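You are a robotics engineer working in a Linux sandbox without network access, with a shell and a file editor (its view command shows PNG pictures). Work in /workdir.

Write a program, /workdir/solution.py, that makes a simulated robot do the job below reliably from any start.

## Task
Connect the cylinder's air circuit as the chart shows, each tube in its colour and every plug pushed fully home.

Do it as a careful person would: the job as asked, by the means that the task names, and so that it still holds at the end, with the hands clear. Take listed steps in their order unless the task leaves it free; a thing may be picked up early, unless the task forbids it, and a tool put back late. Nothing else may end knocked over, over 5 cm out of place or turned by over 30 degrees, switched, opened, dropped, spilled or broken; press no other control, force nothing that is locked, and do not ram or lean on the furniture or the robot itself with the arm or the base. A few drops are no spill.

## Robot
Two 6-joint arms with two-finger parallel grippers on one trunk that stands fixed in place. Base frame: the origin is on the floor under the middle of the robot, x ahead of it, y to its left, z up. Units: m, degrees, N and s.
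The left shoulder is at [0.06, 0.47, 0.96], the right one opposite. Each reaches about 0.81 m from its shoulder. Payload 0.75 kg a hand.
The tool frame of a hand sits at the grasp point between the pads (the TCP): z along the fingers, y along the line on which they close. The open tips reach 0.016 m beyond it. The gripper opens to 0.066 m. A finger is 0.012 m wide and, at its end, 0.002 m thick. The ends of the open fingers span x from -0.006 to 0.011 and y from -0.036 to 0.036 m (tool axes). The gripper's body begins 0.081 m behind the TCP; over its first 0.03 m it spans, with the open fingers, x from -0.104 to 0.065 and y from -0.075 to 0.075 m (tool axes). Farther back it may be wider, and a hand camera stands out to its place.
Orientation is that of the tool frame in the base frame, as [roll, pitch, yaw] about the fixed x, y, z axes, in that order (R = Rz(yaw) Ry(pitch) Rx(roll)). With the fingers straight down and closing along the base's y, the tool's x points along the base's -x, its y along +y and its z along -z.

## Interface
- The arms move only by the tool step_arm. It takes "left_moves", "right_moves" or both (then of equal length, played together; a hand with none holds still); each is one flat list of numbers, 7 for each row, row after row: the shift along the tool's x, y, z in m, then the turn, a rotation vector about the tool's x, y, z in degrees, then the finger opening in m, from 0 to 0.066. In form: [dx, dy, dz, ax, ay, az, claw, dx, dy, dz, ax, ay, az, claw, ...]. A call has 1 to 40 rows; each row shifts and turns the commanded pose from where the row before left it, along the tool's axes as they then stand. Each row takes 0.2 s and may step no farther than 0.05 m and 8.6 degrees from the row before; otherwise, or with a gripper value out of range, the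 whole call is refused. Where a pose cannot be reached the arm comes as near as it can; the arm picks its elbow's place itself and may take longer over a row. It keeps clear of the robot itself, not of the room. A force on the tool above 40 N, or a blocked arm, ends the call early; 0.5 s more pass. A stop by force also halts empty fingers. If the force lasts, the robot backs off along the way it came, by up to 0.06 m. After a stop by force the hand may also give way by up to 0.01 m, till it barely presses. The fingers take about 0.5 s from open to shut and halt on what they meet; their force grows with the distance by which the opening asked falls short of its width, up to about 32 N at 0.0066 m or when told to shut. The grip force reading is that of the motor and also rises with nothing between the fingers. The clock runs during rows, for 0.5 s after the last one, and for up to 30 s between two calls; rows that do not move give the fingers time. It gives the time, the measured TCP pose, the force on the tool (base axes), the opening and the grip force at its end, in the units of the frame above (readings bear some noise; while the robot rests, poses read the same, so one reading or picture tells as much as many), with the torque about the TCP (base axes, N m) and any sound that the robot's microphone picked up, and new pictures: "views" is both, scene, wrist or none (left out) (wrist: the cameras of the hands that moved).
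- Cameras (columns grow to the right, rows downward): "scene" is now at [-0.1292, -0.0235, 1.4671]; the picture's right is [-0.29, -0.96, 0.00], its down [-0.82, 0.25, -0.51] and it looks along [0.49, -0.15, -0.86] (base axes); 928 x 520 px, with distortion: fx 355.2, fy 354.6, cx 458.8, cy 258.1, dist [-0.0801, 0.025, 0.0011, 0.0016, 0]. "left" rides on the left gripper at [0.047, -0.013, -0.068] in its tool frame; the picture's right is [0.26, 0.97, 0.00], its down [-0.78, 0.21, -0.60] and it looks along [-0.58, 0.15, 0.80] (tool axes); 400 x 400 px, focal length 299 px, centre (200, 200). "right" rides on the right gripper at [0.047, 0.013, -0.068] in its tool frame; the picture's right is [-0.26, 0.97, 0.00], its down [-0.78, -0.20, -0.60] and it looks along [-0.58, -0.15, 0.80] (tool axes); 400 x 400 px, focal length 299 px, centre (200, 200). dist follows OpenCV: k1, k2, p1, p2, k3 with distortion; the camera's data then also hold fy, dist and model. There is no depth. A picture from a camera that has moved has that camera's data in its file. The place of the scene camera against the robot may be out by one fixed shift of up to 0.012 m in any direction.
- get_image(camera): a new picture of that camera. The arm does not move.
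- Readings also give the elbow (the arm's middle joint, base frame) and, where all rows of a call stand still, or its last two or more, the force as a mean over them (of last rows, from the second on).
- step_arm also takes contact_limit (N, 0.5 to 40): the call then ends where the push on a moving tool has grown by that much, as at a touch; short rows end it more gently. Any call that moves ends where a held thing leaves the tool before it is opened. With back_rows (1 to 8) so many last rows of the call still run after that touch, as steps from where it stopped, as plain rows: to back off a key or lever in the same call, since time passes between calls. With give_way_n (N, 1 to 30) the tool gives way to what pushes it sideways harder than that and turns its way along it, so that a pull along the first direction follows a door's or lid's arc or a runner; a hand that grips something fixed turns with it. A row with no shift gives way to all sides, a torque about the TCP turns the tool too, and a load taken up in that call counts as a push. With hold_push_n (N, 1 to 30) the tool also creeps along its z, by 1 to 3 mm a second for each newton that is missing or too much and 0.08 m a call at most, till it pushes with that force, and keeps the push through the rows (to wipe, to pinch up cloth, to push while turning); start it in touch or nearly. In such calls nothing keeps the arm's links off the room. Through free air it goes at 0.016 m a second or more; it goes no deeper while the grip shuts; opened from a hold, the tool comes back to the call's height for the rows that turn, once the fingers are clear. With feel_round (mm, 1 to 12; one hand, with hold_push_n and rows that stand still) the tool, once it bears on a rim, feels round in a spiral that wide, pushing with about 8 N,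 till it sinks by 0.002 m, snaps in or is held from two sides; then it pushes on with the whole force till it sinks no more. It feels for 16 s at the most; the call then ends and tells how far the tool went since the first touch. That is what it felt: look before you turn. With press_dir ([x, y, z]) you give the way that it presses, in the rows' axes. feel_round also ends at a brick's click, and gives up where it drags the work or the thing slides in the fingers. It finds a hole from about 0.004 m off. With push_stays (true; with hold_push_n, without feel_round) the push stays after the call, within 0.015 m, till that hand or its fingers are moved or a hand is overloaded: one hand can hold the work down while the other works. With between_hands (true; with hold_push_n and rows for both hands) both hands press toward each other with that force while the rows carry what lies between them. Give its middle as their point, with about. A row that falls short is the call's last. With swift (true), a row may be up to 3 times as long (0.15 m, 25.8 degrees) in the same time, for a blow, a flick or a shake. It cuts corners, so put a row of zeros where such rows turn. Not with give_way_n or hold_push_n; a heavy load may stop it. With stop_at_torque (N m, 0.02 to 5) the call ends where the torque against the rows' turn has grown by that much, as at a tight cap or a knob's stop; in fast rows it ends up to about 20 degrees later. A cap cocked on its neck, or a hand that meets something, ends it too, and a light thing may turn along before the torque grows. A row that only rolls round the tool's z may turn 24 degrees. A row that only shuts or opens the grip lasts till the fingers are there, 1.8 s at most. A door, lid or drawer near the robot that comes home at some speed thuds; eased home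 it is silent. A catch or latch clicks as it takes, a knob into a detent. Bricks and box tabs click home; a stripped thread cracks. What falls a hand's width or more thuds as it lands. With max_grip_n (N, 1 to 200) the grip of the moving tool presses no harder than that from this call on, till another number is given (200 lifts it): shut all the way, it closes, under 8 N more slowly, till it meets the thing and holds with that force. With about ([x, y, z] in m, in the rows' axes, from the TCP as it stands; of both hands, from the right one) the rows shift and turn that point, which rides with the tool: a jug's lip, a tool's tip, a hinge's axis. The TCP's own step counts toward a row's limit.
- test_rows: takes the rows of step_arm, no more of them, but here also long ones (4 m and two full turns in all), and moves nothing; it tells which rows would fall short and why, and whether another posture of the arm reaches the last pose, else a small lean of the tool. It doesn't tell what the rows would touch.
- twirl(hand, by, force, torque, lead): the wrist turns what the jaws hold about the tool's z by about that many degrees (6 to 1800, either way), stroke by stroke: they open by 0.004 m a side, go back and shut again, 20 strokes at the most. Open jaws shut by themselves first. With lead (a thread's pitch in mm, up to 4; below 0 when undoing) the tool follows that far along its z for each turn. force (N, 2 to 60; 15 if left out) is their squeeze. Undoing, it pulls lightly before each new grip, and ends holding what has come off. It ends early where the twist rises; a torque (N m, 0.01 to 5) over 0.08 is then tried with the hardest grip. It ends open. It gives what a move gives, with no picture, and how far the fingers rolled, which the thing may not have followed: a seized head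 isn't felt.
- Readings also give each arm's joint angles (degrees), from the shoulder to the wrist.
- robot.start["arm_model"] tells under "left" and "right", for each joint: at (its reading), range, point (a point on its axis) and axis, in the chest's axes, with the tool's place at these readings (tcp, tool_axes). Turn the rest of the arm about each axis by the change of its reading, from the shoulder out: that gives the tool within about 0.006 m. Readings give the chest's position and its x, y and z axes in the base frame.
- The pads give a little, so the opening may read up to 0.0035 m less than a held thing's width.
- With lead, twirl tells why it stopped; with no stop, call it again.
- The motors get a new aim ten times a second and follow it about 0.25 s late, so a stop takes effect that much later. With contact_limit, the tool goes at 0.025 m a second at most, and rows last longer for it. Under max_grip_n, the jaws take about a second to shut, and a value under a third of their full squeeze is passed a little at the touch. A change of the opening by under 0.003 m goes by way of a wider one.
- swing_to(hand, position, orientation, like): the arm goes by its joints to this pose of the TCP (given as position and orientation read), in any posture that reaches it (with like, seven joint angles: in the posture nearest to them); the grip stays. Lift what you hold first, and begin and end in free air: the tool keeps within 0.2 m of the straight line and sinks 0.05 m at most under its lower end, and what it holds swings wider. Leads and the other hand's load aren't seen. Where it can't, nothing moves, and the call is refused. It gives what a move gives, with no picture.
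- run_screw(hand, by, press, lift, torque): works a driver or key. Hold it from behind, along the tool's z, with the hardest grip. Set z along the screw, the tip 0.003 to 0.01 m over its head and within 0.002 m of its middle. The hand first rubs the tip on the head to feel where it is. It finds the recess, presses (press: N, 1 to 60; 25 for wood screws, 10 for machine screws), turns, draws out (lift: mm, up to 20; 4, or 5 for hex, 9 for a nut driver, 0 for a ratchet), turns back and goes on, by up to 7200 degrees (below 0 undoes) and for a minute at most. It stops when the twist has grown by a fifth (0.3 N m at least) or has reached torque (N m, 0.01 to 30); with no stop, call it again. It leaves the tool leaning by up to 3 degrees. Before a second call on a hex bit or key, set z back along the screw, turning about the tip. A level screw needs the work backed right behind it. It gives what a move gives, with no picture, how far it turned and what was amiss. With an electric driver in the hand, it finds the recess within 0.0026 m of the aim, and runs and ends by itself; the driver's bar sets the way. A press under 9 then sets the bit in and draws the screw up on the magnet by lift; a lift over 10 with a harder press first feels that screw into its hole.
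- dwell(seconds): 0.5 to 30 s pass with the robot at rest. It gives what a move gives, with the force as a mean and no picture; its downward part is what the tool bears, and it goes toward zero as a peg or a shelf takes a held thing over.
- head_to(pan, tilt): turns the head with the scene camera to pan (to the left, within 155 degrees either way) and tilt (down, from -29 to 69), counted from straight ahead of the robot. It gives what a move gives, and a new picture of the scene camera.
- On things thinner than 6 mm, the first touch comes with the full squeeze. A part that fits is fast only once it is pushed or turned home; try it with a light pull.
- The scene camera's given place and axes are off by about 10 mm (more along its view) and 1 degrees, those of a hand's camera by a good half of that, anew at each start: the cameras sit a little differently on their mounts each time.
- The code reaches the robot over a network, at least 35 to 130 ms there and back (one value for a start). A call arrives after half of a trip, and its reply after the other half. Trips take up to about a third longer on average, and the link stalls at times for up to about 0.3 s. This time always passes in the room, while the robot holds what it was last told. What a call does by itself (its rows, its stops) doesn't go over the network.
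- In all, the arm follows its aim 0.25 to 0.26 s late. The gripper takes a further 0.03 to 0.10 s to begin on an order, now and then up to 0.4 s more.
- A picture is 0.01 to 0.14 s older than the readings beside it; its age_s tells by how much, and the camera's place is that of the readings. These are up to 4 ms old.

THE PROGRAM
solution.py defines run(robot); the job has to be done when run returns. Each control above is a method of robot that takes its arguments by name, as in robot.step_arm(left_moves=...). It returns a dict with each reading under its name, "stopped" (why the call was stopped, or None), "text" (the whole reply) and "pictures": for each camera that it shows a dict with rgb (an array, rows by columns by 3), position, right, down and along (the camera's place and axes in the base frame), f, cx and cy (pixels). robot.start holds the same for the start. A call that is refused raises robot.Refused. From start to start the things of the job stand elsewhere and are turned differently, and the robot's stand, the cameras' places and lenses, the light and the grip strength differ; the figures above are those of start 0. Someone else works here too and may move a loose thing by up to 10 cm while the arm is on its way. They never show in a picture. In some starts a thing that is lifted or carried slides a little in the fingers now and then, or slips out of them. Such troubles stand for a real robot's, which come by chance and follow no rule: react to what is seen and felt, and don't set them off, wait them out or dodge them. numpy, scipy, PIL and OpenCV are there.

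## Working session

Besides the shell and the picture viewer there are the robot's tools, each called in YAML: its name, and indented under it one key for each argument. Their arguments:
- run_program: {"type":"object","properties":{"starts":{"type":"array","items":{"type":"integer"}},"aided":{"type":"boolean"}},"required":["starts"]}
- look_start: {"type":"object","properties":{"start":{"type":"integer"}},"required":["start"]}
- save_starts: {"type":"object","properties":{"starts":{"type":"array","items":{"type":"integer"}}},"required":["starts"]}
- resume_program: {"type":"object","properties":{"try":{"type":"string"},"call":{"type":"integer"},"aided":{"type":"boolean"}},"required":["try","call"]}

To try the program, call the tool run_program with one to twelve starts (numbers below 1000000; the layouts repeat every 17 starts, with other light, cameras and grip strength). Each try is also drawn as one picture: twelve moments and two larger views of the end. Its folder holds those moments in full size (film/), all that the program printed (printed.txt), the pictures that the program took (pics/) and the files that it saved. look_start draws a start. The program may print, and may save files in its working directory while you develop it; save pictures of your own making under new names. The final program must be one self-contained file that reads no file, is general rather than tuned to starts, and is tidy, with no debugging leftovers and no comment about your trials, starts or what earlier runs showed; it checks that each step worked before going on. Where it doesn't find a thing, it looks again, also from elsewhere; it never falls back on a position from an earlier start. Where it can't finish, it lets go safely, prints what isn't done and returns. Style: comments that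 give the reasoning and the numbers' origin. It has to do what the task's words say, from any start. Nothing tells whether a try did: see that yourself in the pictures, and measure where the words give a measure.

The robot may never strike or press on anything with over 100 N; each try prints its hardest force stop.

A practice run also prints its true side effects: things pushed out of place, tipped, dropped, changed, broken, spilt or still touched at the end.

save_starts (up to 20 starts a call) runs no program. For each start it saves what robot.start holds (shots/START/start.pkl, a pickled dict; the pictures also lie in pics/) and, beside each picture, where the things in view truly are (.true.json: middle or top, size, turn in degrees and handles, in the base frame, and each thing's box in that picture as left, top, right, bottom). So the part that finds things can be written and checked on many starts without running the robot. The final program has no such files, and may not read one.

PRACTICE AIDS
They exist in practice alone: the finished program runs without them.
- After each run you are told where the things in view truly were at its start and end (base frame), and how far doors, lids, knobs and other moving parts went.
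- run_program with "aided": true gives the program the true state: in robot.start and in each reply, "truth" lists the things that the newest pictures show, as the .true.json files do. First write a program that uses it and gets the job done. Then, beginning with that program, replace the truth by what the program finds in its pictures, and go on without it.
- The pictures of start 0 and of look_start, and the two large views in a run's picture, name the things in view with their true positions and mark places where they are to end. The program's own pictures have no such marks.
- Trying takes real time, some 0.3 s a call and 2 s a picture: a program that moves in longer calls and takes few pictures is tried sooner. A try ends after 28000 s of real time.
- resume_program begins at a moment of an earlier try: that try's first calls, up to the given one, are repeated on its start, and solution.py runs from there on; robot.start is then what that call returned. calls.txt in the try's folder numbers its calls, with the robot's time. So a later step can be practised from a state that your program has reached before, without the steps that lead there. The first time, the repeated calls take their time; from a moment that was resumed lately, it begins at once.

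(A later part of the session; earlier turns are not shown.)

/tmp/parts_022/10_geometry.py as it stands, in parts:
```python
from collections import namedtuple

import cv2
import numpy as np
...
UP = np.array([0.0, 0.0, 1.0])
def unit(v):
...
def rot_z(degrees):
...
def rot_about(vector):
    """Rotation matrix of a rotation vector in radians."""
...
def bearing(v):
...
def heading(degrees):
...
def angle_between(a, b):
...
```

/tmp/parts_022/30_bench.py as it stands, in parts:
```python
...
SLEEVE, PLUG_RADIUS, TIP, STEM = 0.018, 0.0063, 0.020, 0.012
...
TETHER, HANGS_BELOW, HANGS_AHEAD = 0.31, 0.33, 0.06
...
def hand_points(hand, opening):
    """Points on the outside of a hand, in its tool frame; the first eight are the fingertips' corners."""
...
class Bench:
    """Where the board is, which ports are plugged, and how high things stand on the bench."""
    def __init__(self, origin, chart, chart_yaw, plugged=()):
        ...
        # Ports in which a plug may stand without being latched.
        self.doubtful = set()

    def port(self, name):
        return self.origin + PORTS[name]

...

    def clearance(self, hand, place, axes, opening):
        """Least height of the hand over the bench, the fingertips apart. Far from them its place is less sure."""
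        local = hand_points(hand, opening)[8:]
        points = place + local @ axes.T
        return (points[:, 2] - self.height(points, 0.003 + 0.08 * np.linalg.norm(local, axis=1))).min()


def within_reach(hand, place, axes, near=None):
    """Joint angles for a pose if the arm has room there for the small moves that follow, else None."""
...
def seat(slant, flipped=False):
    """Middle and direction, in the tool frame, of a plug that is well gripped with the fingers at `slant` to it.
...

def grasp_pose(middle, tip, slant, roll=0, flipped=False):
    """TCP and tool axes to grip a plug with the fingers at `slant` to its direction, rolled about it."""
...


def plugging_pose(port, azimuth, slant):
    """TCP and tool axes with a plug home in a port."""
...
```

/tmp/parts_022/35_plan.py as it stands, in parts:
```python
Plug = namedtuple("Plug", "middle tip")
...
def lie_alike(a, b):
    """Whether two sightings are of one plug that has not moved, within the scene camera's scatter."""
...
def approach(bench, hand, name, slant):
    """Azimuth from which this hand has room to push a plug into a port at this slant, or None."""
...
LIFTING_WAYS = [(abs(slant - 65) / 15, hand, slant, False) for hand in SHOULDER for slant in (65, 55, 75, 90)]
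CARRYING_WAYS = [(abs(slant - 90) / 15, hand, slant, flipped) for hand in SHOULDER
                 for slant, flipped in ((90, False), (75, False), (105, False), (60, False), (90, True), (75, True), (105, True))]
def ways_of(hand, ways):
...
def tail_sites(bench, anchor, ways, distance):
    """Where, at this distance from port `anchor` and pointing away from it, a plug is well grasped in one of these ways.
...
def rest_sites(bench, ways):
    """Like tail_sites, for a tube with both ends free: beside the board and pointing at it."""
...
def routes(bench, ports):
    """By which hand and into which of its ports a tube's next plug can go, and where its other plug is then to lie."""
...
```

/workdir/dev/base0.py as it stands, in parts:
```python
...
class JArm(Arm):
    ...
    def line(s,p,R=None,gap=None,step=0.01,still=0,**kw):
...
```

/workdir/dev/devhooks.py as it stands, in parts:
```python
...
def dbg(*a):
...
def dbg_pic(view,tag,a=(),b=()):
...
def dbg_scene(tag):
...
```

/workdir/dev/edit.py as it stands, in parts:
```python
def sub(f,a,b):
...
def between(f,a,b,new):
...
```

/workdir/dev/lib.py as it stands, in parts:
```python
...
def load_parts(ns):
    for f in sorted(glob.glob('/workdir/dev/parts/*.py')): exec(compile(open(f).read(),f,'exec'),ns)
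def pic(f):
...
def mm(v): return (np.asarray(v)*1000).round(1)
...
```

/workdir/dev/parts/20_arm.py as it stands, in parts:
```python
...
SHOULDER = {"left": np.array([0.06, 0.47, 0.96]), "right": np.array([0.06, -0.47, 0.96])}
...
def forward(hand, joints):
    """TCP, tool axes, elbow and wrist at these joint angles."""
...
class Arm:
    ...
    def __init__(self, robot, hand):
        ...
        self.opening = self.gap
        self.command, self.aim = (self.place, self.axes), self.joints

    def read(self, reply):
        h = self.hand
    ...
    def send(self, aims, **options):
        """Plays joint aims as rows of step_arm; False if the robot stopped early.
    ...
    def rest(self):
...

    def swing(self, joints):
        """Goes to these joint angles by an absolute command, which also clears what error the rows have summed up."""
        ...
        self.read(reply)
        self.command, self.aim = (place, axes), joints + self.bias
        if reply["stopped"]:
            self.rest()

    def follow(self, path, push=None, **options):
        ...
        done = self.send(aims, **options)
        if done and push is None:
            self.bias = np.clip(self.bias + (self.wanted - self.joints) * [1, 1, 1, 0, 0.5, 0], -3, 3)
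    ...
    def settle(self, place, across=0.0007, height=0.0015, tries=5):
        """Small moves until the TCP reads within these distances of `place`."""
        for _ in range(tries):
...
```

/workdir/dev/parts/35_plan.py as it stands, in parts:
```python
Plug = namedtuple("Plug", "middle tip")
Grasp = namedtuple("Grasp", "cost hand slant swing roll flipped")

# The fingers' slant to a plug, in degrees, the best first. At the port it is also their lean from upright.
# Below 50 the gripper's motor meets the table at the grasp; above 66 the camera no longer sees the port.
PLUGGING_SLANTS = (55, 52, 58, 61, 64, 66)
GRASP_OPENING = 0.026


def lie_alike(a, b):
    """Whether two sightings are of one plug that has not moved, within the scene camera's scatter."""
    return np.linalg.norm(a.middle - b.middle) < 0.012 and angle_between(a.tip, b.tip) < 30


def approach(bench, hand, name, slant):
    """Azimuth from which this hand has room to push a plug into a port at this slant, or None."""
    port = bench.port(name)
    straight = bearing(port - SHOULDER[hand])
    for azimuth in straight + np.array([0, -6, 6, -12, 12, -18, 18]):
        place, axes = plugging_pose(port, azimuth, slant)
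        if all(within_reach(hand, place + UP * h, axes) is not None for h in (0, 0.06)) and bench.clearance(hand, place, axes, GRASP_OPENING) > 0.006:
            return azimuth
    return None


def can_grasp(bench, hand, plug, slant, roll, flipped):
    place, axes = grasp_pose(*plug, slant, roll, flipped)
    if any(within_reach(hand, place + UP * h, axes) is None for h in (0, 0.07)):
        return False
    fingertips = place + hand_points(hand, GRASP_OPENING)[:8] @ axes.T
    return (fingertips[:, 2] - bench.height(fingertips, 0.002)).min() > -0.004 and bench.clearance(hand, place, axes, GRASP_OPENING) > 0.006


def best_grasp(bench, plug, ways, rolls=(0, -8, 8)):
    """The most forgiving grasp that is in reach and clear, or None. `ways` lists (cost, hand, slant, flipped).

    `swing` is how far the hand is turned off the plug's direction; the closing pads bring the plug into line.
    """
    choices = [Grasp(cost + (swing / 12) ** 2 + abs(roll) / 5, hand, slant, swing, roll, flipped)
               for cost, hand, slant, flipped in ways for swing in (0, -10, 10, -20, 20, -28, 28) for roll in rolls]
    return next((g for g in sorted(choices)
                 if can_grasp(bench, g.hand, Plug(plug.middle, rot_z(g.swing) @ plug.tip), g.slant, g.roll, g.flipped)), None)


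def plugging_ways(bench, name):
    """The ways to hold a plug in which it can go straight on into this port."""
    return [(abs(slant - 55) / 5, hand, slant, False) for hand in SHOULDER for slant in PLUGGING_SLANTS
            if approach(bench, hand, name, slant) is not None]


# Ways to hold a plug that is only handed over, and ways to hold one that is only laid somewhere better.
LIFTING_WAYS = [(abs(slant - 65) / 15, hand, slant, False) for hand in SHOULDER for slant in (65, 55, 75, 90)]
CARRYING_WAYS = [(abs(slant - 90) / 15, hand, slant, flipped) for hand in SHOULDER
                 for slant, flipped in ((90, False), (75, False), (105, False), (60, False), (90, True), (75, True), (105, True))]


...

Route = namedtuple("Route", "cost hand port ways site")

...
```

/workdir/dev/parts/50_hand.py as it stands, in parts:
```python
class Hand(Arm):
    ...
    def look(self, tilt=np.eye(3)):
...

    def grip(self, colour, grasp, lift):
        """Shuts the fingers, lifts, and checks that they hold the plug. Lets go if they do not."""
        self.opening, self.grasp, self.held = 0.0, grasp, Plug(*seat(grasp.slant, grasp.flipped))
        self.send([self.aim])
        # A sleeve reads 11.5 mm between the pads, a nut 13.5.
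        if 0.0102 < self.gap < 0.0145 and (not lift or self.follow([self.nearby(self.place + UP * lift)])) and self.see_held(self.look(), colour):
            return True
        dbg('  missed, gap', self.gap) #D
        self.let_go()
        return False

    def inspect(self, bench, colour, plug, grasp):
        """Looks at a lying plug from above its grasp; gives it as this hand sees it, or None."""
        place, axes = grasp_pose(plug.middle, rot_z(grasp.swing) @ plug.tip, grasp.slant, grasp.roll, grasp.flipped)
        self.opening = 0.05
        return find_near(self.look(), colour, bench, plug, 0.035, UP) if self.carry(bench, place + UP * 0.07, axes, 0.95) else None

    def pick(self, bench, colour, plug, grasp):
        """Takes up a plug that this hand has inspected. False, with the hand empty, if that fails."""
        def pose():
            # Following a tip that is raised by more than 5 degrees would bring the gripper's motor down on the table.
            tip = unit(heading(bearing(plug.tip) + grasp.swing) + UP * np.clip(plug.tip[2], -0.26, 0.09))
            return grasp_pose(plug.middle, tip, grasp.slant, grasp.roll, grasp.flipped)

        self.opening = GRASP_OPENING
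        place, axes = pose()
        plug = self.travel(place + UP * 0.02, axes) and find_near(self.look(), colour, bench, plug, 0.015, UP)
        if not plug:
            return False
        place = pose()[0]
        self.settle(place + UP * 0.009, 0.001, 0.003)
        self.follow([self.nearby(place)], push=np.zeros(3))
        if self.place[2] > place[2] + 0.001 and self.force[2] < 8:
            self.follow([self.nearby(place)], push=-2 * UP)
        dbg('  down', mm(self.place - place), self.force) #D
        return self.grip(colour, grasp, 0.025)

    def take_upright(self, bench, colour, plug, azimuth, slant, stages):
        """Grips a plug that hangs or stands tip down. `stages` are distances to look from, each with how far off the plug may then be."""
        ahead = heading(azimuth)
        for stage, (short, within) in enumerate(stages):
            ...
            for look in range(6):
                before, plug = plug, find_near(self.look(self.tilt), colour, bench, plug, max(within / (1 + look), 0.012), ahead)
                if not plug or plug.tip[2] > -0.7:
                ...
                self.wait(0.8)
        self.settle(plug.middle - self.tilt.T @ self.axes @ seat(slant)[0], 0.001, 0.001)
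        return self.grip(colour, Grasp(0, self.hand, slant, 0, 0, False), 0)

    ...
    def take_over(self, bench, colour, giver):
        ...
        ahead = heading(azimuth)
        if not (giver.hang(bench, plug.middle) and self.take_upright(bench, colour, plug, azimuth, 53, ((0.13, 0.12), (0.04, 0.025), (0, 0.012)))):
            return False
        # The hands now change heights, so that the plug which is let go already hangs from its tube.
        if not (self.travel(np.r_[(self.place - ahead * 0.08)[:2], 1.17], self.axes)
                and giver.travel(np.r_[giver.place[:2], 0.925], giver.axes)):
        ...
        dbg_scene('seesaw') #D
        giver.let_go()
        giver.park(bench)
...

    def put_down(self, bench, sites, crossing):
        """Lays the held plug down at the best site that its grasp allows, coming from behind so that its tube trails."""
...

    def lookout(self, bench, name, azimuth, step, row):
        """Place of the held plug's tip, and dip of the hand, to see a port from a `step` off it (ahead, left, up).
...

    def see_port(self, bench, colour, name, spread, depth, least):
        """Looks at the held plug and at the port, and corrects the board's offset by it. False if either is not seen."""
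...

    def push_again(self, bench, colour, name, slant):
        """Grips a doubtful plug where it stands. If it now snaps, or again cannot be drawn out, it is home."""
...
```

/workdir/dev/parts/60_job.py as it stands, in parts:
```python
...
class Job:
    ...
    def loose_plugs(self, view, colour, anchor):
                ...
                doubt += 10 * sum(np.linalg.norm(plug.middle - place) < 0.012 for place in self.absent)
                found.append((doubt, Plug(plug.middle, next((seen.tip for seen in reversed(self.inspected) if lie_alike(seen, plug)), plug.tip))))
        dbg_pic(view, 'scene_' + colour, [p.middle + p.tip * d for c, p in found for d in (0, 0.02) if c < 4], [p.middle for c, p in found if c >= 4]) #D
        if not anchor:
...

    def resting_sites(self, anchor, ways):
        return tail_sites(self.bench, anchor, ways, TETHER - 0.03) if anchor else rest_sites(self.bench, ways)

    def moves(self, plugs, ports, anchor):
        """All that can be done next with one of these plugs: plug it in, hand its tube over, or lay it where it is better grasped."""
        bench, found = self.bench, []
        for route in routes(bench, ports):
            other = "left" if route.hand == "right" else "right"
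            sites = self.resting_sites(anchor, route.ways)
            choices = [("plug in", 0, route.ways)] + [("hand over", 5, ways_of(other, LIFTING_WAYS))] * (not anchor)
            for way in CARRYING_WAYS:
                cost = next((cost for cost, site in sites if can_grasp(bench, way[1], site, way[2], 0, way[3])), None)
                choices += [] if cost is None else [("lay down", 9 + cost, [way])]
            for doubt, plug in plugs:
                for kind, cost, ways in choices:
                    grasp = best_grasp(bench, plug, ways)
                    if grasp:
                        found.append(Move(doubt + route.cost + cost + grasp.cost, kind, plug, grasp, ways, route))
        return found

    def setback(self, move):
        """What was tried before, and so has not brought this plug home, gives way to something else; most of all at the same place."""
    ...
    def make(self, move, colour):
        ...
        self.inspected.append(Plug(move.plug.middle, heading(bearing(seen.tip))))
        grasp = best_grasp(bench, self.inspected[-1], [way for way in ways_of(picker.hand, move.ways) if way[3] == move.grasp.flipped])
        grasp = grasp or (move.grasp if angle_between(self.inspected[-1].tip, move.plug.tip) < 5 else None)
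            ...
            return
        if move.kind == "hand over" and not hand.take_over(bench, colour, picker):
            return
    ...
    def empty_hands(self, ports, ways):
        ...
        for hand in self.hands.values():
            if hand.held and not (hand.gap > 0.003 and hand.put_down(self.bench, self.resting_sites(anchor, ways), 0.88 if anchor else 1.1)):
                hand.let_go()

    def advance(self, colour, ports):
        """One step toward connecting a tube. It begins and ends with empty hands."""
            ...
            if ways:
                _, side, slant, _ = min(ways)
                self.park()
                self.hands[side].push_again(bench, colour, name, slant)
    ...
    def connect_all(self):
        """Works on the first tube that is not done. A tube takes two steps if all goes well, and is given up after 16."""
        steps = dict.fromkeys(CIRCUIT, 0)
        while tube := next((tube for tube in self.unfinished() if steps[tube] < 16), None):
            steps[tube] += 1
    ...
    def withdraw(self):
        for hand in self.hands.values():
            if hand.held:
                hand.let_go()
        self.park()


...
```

View /tmp/m.png

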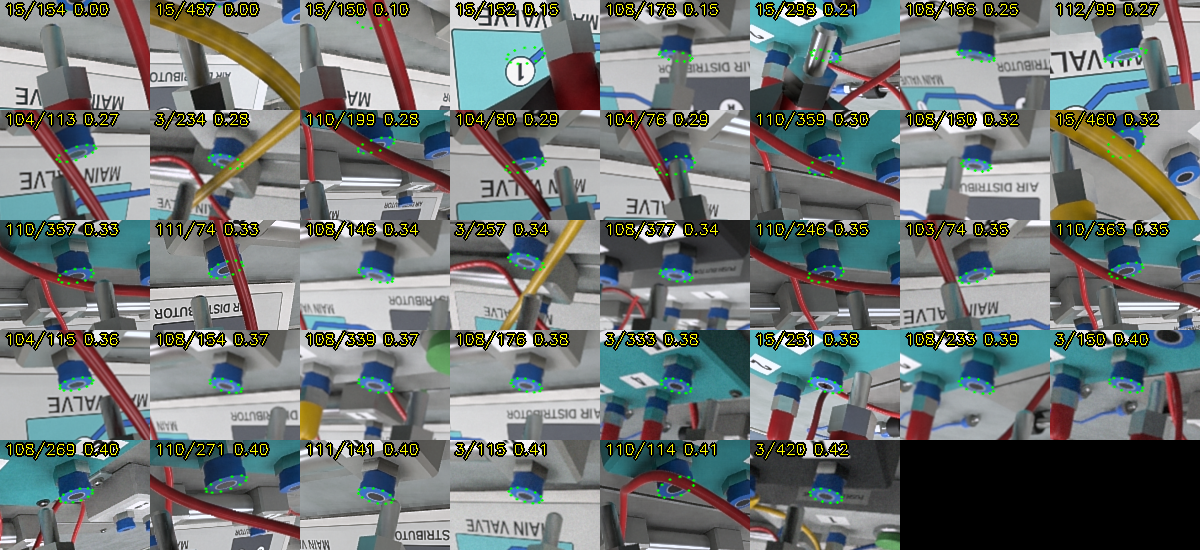

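```bash
cd /workdir/dev; cat > /tmp/e.py <<'EOF'
import sys; sys.path.insert(0,'/workdir/dev')
from edit import *
# ---- arm
sub('20_arm.py','''        self.command, self.aim = (self.place, self.axes), self.joints

    def read(''','''        self.command, self.aim, self.command_known = (self.place, self.axes), self.joints, True

    def read(''')
sub('20_arm.py','''    def swing(self, joints):''','''    def feel_round(self):
        """Lets the robot feel for a hole under the hand. If that ends without a stop, it leaves the command unknown."""
        moves = {self.hand + "_moves": [0, 0, 0, 0, 0, 0, self.opening] * 5}
        self.read(self.robot.step_arm(**moves, hold_push_n=5, feel_round=4, press_dir=(-UP @ self.command[1]).tolist()))
        self.rest()
        self.command_known = bool(self.reply["stopped"])

    def resume(self):
        """Takes up free movement from where the hand is. An unknown command is guessed, until the next swing sets it."""
        self.wanted = self.joints
        if not self.command_known:
            self.aim = self.joints + self.bias
            self.command = forward(self.hand, self.aim)[:2]

    def swing(self, joints):''')
sub('20_arm.py','''        self.command, self.aim = (place, axes), joints + self.bias
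''','''        self.command, self.aim, self.command_known = (place, axes), joints + self.bias, True
''')
sub('20_arm.py','if done and push is None:','if done and push is None and self.command_known:')
between('20_arm.py','        """Small moves until the TCP',None,'''        """Small moves until the TCP reads within these distances of `place`. False if the hand runs into something."""
        for _ in range(tries):
            miss = place - self.place
            if np.hypot(*miss[:2]) < across and abs(miss[2]) < height:
                break
            # Reversing the shoulder for a small error of height would spoil more than it mends.
            self.follow([self.nearby(place - UP * miss[2] * (abs(miss[2]) < height))])
            if self.reply["stopped"] or self.force[2] > 15:
                return False
        return True


''')
# ---- bench
sub('30_bench.py','''        self.doubtful = set()
''','''        self.doubtful = set()
        # Grasps that have failed, each with its plug.
        self.missed = []
''')
sub('30_bench.py','''    def clearance(self, hand, place, axes, opening):
        """Least height of the hand over the bench, the fingertips apart. Far from them its place is less sure."""''','''    def clearance(self, hand, place, axes, opening, slack=0.003):
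        """Least height of the hand, its fingertips apart, over what is within `slack`. Far from them its place is less sure."""''')
sub('30_bench.py','0.003 + 0.08 * np.linalg','slack + 0.08 * np.linalg')
# ---- plan
between('35_plan.py','Plug = namedtuple','def lie_alike','''Plug = namedtuple("Plug", "middle tip")

# The fingers' slant to a plug, in degrees, the best first. At the port it is also their lean from upright.
# Below 50 the gripper's motor meets the table at the grasp; above 66 the camera no longer sees the port.
PLUGGING_SLANTS = (55, 52, 58, 61, 64, 66)
GRASP_OPENING = 0.026

# `swing` is how far the hand is turned off the plug's direction; the closing pads bring the plug into line.
# `along` moves the grasp from the sleeve toward the tip; `slack` is the room kept beside the fingers.
Grasp = namedtuple("Grasp", "cost hand slant flipped swing roll along opening slack", defaults=(False, 0, 0, 0, GRASP_OPENING, 0.003))
# Where there is no room for that, a plug can still be fetched out with the fingers less open: by its sleeve,
# by the tube right behind it or by its stem. As (along, opening, the slants that keep the fingers off the rest).
TIGHT_GRIPS = ((0, 0.019, (75, 90, 105)), (-0.019, 0.014, (75, 90)), (0.0255, 0.014, (90, 105)))


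''')
between('35_plan.py','    """Azimuth from which this hand','def plugging_ways','''    """Azimuth from which this hand has room to push a plug into a port at this slant, or None.

    If it can, the wrist stays bent by 10 degrees: when it is straight, feeling for the bore sets it spinning.
    """
    port = bench.port(name)
    for least_bend, turn in product((10, 0), (0, -6, 6, -12, 12, -18, 18)):
        azimuth = bearing(port - SHOULDER[hand]) + turn
        place, axes = plugging_pose(port, azimuth, slant)
        joints = within_reach(hand, place, axes)
        if (joints is not None and abs(joints[4]) >= least_bend and within_reach(hand, place + UP * 0.06, axes) is not None
                and bench.clearance(hand, place, axes, GRASP_OPENING) > 0.006):
            return azimuth
    return None


def grasp_pose(plug, grasp):
    """TCP and tool axes for a grasp of this plug."""
    tip = rot_z(grasp.swing) @ plug.tip
    above = rot_about(tip * np.radians(grasp.roll)) @ unit(UP - tip * tip[2])
    s, c = np.sin(np.radians(grasp.slant)), np.cos(np.radians(grasp.slant))
    z, x = c * tip - s * above, (s * tip + c * above) * (-1 if grasp.flipped else 1)
    axes = np.c_[x, np.cross(z, x), z]
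    return plug.middle + plug.tip * grasp.along - axes @ seat(grasp.slant, grasp.flipped)[0], axes


def can_grasp(bench, plug, grasp):
    place, axes = grasp_pose(plug, grasp)
    if any(within_reach(grasp.hand, place + UP * h, axes) is None for h in (0, 0.07)):
        return False
    fingertips = place + hand_points(grasp.hand, grasp.opening)[:8] @ axes.T
    return ((fingertips[:, 2] - bench.height(fingertips, grasp.slack)).min() > -0.004
            and bench.clearance(grasp.hand, place, axes, grasp.opening, grasp.slack) > 0.003 + max(grasp.slack, 0))


def best_grasp(bench, plug, ways, rolls=(0, -8, 8), tight=False):
    """The most forgiving grasp that is in reach and clear, or None. `ways` lists (cost, hand, slant, flipped)."""
    choices = [Grasp(cost + (swing / 12) ** 2 + abs(roll) / 5, *way, swing, roll)
               for (cost, *way), swing, roll in product(ways, (0, -10, 10, -20, 20, -28, 28), rolls)]
    if tight:
        # As a last resort the fingers may brush the board: they are wedges, and the arm gives.
        choices += [Grasp(cost + 5 + abs(swing) / 8 + abs(roll) / 12 - 1500 * slack, *way, swing, roll, along, opening, slack)
                    for (cost, *way), swing, roll, (along, opening, slants), slack
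                    in product(ways, (0, -12, 12), (0, -12, 12, -24, 24), TIGHT_GRIPS, (0.002, 0, -0.003)) if way[1] in slants]
    missed = [old for where, old in bench.missed if lie_alike(where, plug)]

    def cost(new):
        """A grasp much like one that failed here gives way to others."""
        return new.cost + 3 * sum((old.hand, old.along, old.opening) == (new.hand, new.along, new.opening)
                                  and abs(old.swing - new.swing) + abs(old.slant - new.slant) <= 10 for old in missed)

    return next((grasp._replace(cost=cost(grasp)) for grasp in sorted(choices, key=cost) if can_grasp(bench, plug, grasp)), None)


''')
between('30_bench.py','def grasp_pose(','def plugging_pose','')
sub('35_plan.py','Route = namedtuple','''def resting_sites(bench, anchor, ways):
    """Where to lay down a plug of the tube that is plugged in at `anchor`, or of a loose one."""
    return tail_sites(bench, anchor, ways, TETHER - 0.03) if anchor else rest_sites(bench, ways)


def laying_site(bench, sites, hand, slant, flipped):
    """The best of these sites, turned a little if need be, at which a hand can lay down a plug that it holds so; or None."""
    turned = [(cost + abs(turn) / 8, Plug(site.middle, rot_z(turn) @ site.tip)) for cost, site in sites for turn in (0, -15, 15, -30, 30)]
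    return next((site for site in sorted(turned, key=lambda site: site[0]) if can_grasp(bench, site[1], Grasp(0, hand, slant, flipped))), None)


Route = namedtuple''')
sub('10_geometry.py','from collections import namedtuple\n','from collections import namedtuple\nfrom itertools import product\n')
# ---- hand
between('50_hand.py','    def grip(self','    def take_upright','''    def grip(self, colour, grasp, lift):
        """Shuts the fingers, lifts, and checks that they hold the plug. Lets go if they do not."""
        self.opening, self.grasp, self.held = 0.0, grasp, Plug(*seat(grasp.slant, grasp.flipped))
        self.send([self.aim])
        # Between the pads a sleeve reads 11.5 mm, a nut 13.5, a stem or tube about 5.
        holds = (0.003 if grasp.along else 0.0102) < self.gap < 0.0145
        if holds and (not lift or self.follow([self.nearby(self.place + UP * lift)])) and (grasp.along or self.see_held(self.look(), colour)):
            return True
        dbg('  missed, gap', self.gap) #D
        self.let_go()
        return False

    def inspect(self, bench, colour, plug, grasp):
        """Looks at a lying plug from above its grasp; gives it as this hand sees it, or None."""
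        place, axes = grasp_pose(plug, grasp._replace(along=0))
        self.opening = 0.05
        return find_near(self.look(), colour, bench, plug, 0.035, UP) if self.carry(bench, place + UP * 0.07, axes, 0.95) else None

    def pick(self, bench, colour, plug, grasp):
        """Takes up a plug that this hand has inspected. False, with the hand empty, if that fails."""
        def pose(grasp):
            # Following a tip that is raised by more than 5 degrees would bring the gripper's motor down on the table.
            return grasp_pose(Plug(plug.middle, unit(heading(bearing(plug.tip)) + UP * np.clip(plug.tip[2], -0.26, 0.09))), grasp)

        # The fingers are wider open for the close look, so as not to hide the sleeve.
        self.opening = 0.033
        place, axes = pose(grasp._replace(along=0))
        plug = self.travel(place + UP * 0.022, axes) and find_near(self.look(), colour, bench, plug, 0.015, UP)
        if not plug:
            return False
        self.opening, place = grasp.opening, pose(grasp)[0]
        if grasp.opening < GRASP_OPENING:
            self.send([self.aim])
            self.settle(place + UP * 0.02, 0.001, 0.003)
        if self.settle(place + UP * 0.009, 0.001, 0.003):
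            self.follow([self.nearby(place)], push=np.zeros(3))
            if self.place[2] > place[2] + 0.001 and self.force[2] < 8:
                self.follow([self.nearby(place)], push=-2 * UP)
        dbg('  down', mm(self.place - place), self.force) #D
        # Any higher, and the fingertips would not reach the plug's axis: they have landed on something.
        return self.place[2] < place[2] + 0.007 and not self.reply["stopped"] and self.grip(colour, grasp, 0.025)

''')
sub('50_hand.py','''        self.settle(plug.middle - self.tilt.T @ self.axes @ seat(slant)[0], 0.001, 0.001)
        return self.grip(colour, Grasp(0, self.hand, slant, 0, 0, False), 0)''','''        place = plug.middle - self.tilt.T @ self.axes @ seat(slant)[0]
        return self.settle(place, 0.001, 0.001) and self.grip(colour, Grasp(0, self.hand, slant), 0)''')
sub('50_hand.py','max(within / (1 + look), 0.012)','max(within / (1 + look), 0.015)')
sub('50_hand.py','(0.04, 0.025), (0, 0.012)','(0.04, 0.03), (0, 0.02)')
between('50_hand.py','        if not (self.travel(np.r_[(self.place - ahead * 0.08)','        giver.let_go()','''        if self.travel(np.r_[(self.place - ahead * 0.08)[:2], 1.17], self.axes):
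            giver.travel(np.r_[giver.place[:2], 0.925], giver.axes)
        dbg_scene('seesaw') #D
        if self.gap < 0.003:
            self.let_go()
            return False
''')
between('50_hand.py','    def put_down(','    def lookout','''    def put_down(self, bench, anchor, ways):
        """Lays the held plug where it is well grasped in one of these ways, or else by this hand. It comes from behind, so that its tube trails."""
        grasp = Grasp(0, self.hand, self.grasp.slant, self.grasp.flipped)
        for wanted in (ways, ways_of(self.hand, CARRYING_WAYS)):
            _, site = laying_site(bench, resting_sites(bench, anchor, wanted), *grasp[1:4]) or (0, None)
            if site and self.gap > 0.003:
                dbg('  put down', mm(site.middle - bench.origin)[:2], round(bearing(site.tip))) #D
                place, axes = grasp_pose(site, grasp)
                starts = [place - site.tip * back + UP * (0.07 + back / 2) for back in (0.1, 0.05, 0)]
                above = next((point for point in starts if within_reach(self.hand, point, axes) is not None), starts[-1])
                # A loose tube is lifted clear of the board; one that is plugged in would not reach so high.
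                if self.carry(bench, above, axes, 0.88 if anchor else 1.1) and self.travel(place + UP * 0.02, axes):
                    self.follow([self.nearby(place + UP * 0.004)])
                    break
        self.let_go()

''')
between('50_hand.py','    def see_port(','    def push_again','''    def see_port(self, bench, colour, name, spread, depth, best):
        """Looks at the held plug and at the port, and corrects the board's offset by it. Gives the best match so far."""
        view, expected = self.look(self.tilt), bench.port(name) + self.offset
        port, match = fit_port(view, expected, spread, depth, name) if self.see_held(view, colour, self.tilt) else (expected, 0)
        dbg('  port', name, '%.2f' % match, mm(port - bench.port(name) - self.offset), 'tip', mm(self.tip_place() - port), 'tilt', (mm(self.tilt.T @ self.axes @ self.held.tip)[:2] * 0.057).round(1)) #D
        dbg_pic(view, 'port' + name, [port + heading(a) * 0.0075 for a in range(0, 360, 30)], [self.tip_place()]) #D
        # Things that are no port match up to 0.2, a port in clear view 0.35 to 0.7.
        if match < 0.27:
            return best
        # A partly hidden port still shows its direction well, but not its distance.
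        best, ray = max(best, match), unit(port - view.place)
        self.offset = port - bench.port(name) - ray * (ray @ (port - expected)) * (1 - ((match - 0.2) / (best - 0.2)) ** 2)
        return best

    def holds_well(self):
        """Whether the plug still sits between the fingers so that it can be plugged in."""
        return self.gap > 0.008 and self.slant() < 74 and abs(self.held.tip[1]) < 0.14

    def insert(self, bench, colour, name):
        """Pushes the held plug into a port and lets go, which makes the port plugged or doubtful. Else it keeps the plug."""
        azimuth, best = approach(bench, self.hand, name, max(self.grasp.slant, self.slant() - 5)), 0
        # From right above, the port lies on the picture's border. So it is measured from behind and beside, where
        # it shows whole next to the plug. A tube may hang in the way, so each attempt looks from another place
        # (behind, aside, above) and settles for a poorer match.
        for behind, aside, above, least in ((0.035, 0.013, 0.018, 0.38), (0.045, -0.016, 0.026, 0.33), (0.03, 0.022, 0.014, 0.3), (0.05, 0, 0.03, 0.27)):
            if azimuth is None or not self.holds_well():
                return
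            point, dip = self.lookout(bench, name, azimuth, [-behind, aside * self.outward, above], 50)
            axes = self.plugging_axes(azimuth, dip)
            if not self.carry(bench, point - self.tilt.T @ axes @ (self.held.middle + self.held.tip * TIP), axes, 0.86):
                return
            # From the survey's posture to this one, the arm's error may have changed by 20 mm.
            best = self.see_port(bench, colour, name, *((0.004, 0.006) if best else (0.013, 0.01)), best)
            if not (best and self.holds_well() and self.move_tip(azimuth, *self.lookout(bench, name, azimuth, [-0.018, aside * self.outward, 0.007], 32))):
                continue
            best = self.see_port(bench, colour, name, 0.002, 0.004, best)
            if best >= least and self.move_tip(azimuth, bench.port(name) + self.offset + UP * 0.006, 0):
                self.see_port(bench, colour, name, 0.0015, 0.0002, best)
                stays = self.find_bore(bench.port(name) + self.offset) and self.push_home()
                if stays or self.gap < 0.003:
                    (bench.plugged if self.snapped else bench.doubtful).add(name)
                    self.let_go()
                    return

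    def find_bore(self, port):
        """From just above a port, lowers the held plug's stem into its bore. False, with the hand raised again, if it is missed."""
        lever, self.snapped = self.tip_place() - self.place, False
        self.settle(port + UP * 0.004 - lever)
        dbg('  settled', mm(self.tip_place() - port)) #D
        self.follow([self.nearby(port - UP * 0.006 - lever)], push=np.zeros(3))
        dbg('  touch', mm(self.tip_place() - port), self.force) #D
        rim = max(self.tip_place()[2] - port[2], -0.001)
        if self.tip_place()[2] > port[2] - 0.004:
            self.feel_round()
            dbg('  felt', mm(self.tip_place() - port), self.force, (self.reply['stopped'] or '')[28:60]) #D
        # In the bore, the tip reads within 1 mm to the side and, as the arm yields, 2.5 +- 2 mm ahead. What
        # sinks three or four times as far out has slid down beside the port.
        ahead, aside, height = (self.tip_place() - port) @ rot_z(bearing(self.axes[:, 2]))
        if self.snapped or height < rim - 0.003 and abs(ahead - 0.0025) < 0.007 and abs(aside) < 0.005:
            return True
        return not self.draw_up()

    def draw_up(self):
        """Pulls the held plug up, rocking it, until it is clear of a bore. False if it stays fast."""
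        lever, low = self.tip_place() - self.place, self.place[2]
        for force in (3, 6, 9, 12):
            self.bear(-force, lever, 6)
            dbg('  pull', force, mm(self.place[2] - low), (self.force @ rot_z(bearing(self.axes[:, 2]))).round(1)) #D
            if self.place[2] > low + 0.012:
                self.resume()
                self.follow([self.nearby(np.r_[self.place[:2], low + 0.045])])
                if not self.command_known:
                    self.swing(self.wanted)
                return True
        return False

    def push_home(self):
        """Pushes the held plug, which stands in a bore, until it snaps. If it does not, draws it out. True if it stays in."""
        lever = self.tip_place() - self.place
        z0 = self.place.copy() #D

        def push(*steps):
            for force, sway in steps:
                if not self.snapped:
                    self.bear(force, lever, sway)
                    dbg('  bear', force, sway, mm((self.place - z0) @ rot_z(bearing(self.axes[:, 2]))), (self.force @ rot_z(bearing(self.axes[:, 2]))).round(1)) #D

        # The latch takes about 10 N. A plug that needs more is bound by a side force, which swaying frees.
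        push((9, 0), (12, 0), (12, 9), (15, 9), (18, 9))
        if not self.snapped and self.draw_up():
            return False
        push((12, 9), (17, 9), (22, 6))
        self.bear(0, lever)
        self.resume()
        return True

''')
# ---- job
between('60_job.py','    def resting_sites(','    def setback','''    def moves(self, plugs, ports, anchor):
        """All that can be done next with one of these plugs: plug it in, hand its tube over, or lay it where it is better grasped."""
        bench, found = self.bench, []
        lifts = [(doubt, plug, way, best_grasp(bench, plug, [way], tight=True)) for (doubt, plug), way in product(plugs, CARRYING_WAYS)]
        for route in routes(bench, ports):
            other = "left" if route.hand == "right" else "right"
            kinds = [("plug in", 0, route.ways)] + [("hand over", 5, ways_of(other, LIFTING_WAYS))] * (not anchor)
            for (doubt, plug), (kind, cost, ways) in product(plugs, kinds):
                if grasp := best_grasp(bench, plug, ways):
                    found.append(Move(doubt + route.cost + cost + grasp.cost, kind, plug, grasp, ways, route))
            sites = resting_sites(bench, anchor, route.ways)
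            laying = {way: laying_site(bench, sites, *way[1:]) for way in CARRYING_WAYS}
            found += [Move(doubt + route.cost + 9 + laying[way][0] + grasp.cost, "lay down", plug, grasp, [way], route)
                      for doubt, plug, way, grasp in lifts if grasp and laying[way]]
        return found

''')
between('60_job.py','        grasp = best_grasp(bench, self.inspected[-1]','        if move.kind == "hand over" and','''        grasp = best_grasp(bench, self.inspected[-1], ways_of(picker.hand, move.ways), tight=move.kind == "lay down")
        grasp = grasp or (move.grasp if angle_between(self.inspected[-1].tip, move.plug.tip) < 5 else None)
        dbg('  grasp', grasp and tuple(grasp[1:])) #D
        if not grasp:
            return
        if not picker.pick(bench, colour, seen, grasp):
            bench.missed.append((self.inspected[-1], grasp))
            return
        if move.kind == "lay down":
            return
''')
between('60_job.py','            if hand.held and not (hand.gap','    def advance','''            if hand.held:
                hand.put_down(self.bench, anchor, ways)

''')
sub('60_job.py','''                _, side, slant, _ = min(ways)
''','''                _, side, slant, _ = min(ways, key=lambda way: way[0] + 10 * np.linalg.norm(bench.port(name) - SHOULDER[way[1]]))
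''')
sub('60_job.py','''                found.append((doubt, Plug(plug.middle, next((seen.tip for seen in reversed(self.inspected) if lie_alike(seen, plug)), plug.tip))))
''','''                tip = next((seen.tip for seen in reversed(self.inspected) if lie_alike(seen, plug)), plug.tip)
                found += [(doubt, Plug(plug.middle, tip))] * int(doubt < 25)
''')
sub('60_job.py','given up after 16','given up after 20'); sub('60_job.py','steps[tube] < 16','steps[tube] < 20')
EOF
python3 /tmp/e.py && ./build.sh && python3 names.py; grep -n 'grasp_pose\|can_grasp' parts/*.py | cut -c1-150; cat > /tmp/t2.py <<'EOF'
import sys,time; sys.path.insert(0,'/workdir/dev')
from lib import *
ns={}; load_parts(ns); globals().update(ns)
def test(o,plugged,ports,xy,yaw,z=None):
    o=np.array([*o,.791]); b=Bench(o,o*[1,1,0]+[0.24,0.05,0.74],0,plugged)
    m=o+[xy[0]/1000,xy[1]/1000,0]; m[2]=b.height(m-heading(yaw)*0.009)+PLUG_RADIUS
    j=Job.__new__(Job); j.bench=b; t=time.time()
    M=j.moves([(0,Plug(m,heading(yaw)))],ports,next((p for p in ports if p in plugged),None)); mv=min(M,key=lambda m:m.cost,default=None)
    print(xy,yaw,'%.1fs'%(time.time()-t),mv and (round(mv.cost,1),mv.kind,mv.route.hand,tuple(mv.grasp[1:])))
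P={'R','M2','C','M4','M14','P2','P1'}
test((.381,-.074),P,('P1','A'),(-77,234),180); test((.381,-.074),P,('P1','A'),(-77,228),180)
test((.381,-.124),{'R','M2','C'},('C','M4'),(0,-43),140); test((.381,-.124),{'R','M2','C'},('C','M4'),(-10,-35),130)
test((.431,.026),{'R','M2','C','M4','M14'},('M14','P2'),(-113,-140),180)
EOF
python3 /tmp/t2.py; python3 /tmp/t.py 2>&1 | tail -3 | cut -c1-200
```

```text
undefined set() unused {'run'}
parts/35_plan.py:37:def grasp_pose(plug, grasp):
parts/35_plan.py:47:def can_grasp(bench, plug, grasp):
parts/35_plan.py:48:    place, axes = grasp_pose(plug, grasp)
parts/35_plan.py:72:    return next((grasp._replace(cost=cost(grasp)) for grasp in sorted(choices, key=cost) if can_grasp(bench, plug, grasp)), None)
parts/35_plan.py:151:    return next((site for site in sorted(turned, key=lambda site: site[0]) if can_grasp(bench, site[1], Grasp(0, hand, slant, fli
parts/50_hand.py:116:        place, axes = grasp_pose(plug, grasp._replace(along=0))
parts/50_hand.py:124:            return grasp_pose(Plug(plug.middle, unit(heading(bearing(plug.tip)) + UP * np.clip(plug.tip[2], -0.26, 0.09))), grasp
parts/50_hand.py:220:                place, axes = grasp_pose(site, grasp)
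(-77, 234) 180 0.6s (np.float64(13.0), 'lay down', 'left', ('left', 90, False, 0, 24, -0.019, 0.014, 0.002))
(-77, 228) 180 0.6s (np.float64(20.0), 'lay down', 'left', ('left', 90, False, 12, 0, 0.0255, 0.014, -0.003))
(0, -43) 140 0.7s (np.float64(14.3), 'lay down', 'right', ('right', 90, False, 0, 0, 0.0255, 0.014, 0.002))
(-10, -35) 130 0.7s (np.float64(14.0), 'lay down', 'right', ('right', 105, False, 10, 0, 0, 0.026, 0.003))
(-113, -140) 180 0.7s (np.float64(12.0), 'lay down', 'right', ('right', 90, False, 0, 0, 0.0255, 0.014, 0.002))
14 R:R55/0.0/-109 R:M255/0.2/-59 | R:M455/0.0/-109 L:C55/1.4/110 | L:P255/0.1/100 R:M1455/0.2/-100 | L:P155/0.0/100 L:A55/0.1/59 | R:M155/0.0/-90 L:B55/0.0/100 2s
15 R:R55/0.0/-90 R:M255/0.0/-59 | R:M455/0.0/-90 L:C55/1.1/100 | L:P255/0.1/100 R:M1455/0.3/-90 | L:P155/0.0/90 L:A55/0.0/59 | R:M155/0.0/-69 R:B55/3.9/-90 2s
16 R:R55/0.0/-109 R:M255/0.4/-59 | L:C55/0.4/90 L:M455/9.6/90 | L:P255/0.0/70 R:P255/3.9/-109 | L:P155/0.0/70 | R:M155/0.0/-69 L:B55/0.0/90 2s
```

```bash
cd /workdir/dev && ls -la . parts && wc -l parts/*.py && cat build.sh
```

```text
.:
total 80
drwxr-xr-x 4 agent agent 4096 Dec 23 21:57 .
drwxr-xr-x 8 agent agent 4096 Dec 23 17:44 ..
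-rw-r--r-- 1 agent agent 1782 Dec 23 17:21 ba0.py
-rw-r--r-- 1 agent agent 4163 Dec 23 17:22 ba1.py
-rw-r--r-- 1 agent agent 6747 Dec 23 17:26 base0.py
-rwxr-xr-x 1 agent agent  233 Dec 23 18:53 build.sh
-rw-r--r-- 1 agent agent 3878 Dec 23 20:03 devhooks.py
-rw-r--r-- 1 agent agent  301 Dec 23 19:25 edit.py
drwxr-xr-x 2 agent agent 4096 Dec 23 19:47 exp
-rw-r--r-- 1 agent agent 2450 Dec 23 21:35 ins.py
-rw-r--r-- 1 agent agent 2036 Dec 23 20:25 lib.py
-rw-r--r-- 1 agent agent  884 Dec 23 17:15 mont.py
-rw-r--r-- 1 agent agent  949 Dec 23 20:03 names.py
drwxr-xr-x 2 agent agent 4096 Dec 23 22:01 parts
-rw-r--r-- 1 agent agent 1004 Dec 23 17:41 plot.py
-rw-r--r-- 1 agent agent 1736 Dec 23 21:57 portset.py
-rw-r--r-- 1 agent agent  982 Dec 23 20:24 pushes.py
-rw-r--r-- 1 agent agent  940 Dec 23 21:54 tails.py

parts:
total 108
drwxr-xr-x 2 agent agent  4096 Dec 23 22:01 .
drwxr-xr-x 4 agent agent  4096 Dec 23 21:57 ..
-rw-r--r-- 1 agent agent  1112 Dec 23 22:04 10_geometry.py
-rw-r--r-- 1 agent agent 13095 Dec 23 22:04 20_arm.py
-rw-r--r-- 1 agent agent  6317 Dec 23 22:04 30_bench.py
-rw-r--r-- 1 agent agent  9258 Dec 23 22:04 35_plan.py
-rw-r--r-- 1 agent agent 21455 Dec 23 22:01 40_vision.py
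-rw-r--r-- 1 agent agent 21427 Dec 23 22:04 50_hand.py
-rw-r--r-- 1 agent agent 11789 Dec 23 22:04 60_job.py
   47 parts/10_geometry.py
  255 parts/20_arm.py
  108 parts/30_bench.py
  171 parts/35_plan.py
  371 parts/40_vision.py
  364 parts/50_hand.py
  210 parts/60_job.py
 1526 total
#!/bin/bash
# build.sh dev [experiment.py] | build.sh
cd /workdir/dev
if [ -n "$1" ]; then cat parts/*.py devhooks.py $2 > ../solution.py; else cat parts/*.py | grep -v '#D$' > ../solution.py; fi
python3 -m py_compile ../solution.py
```

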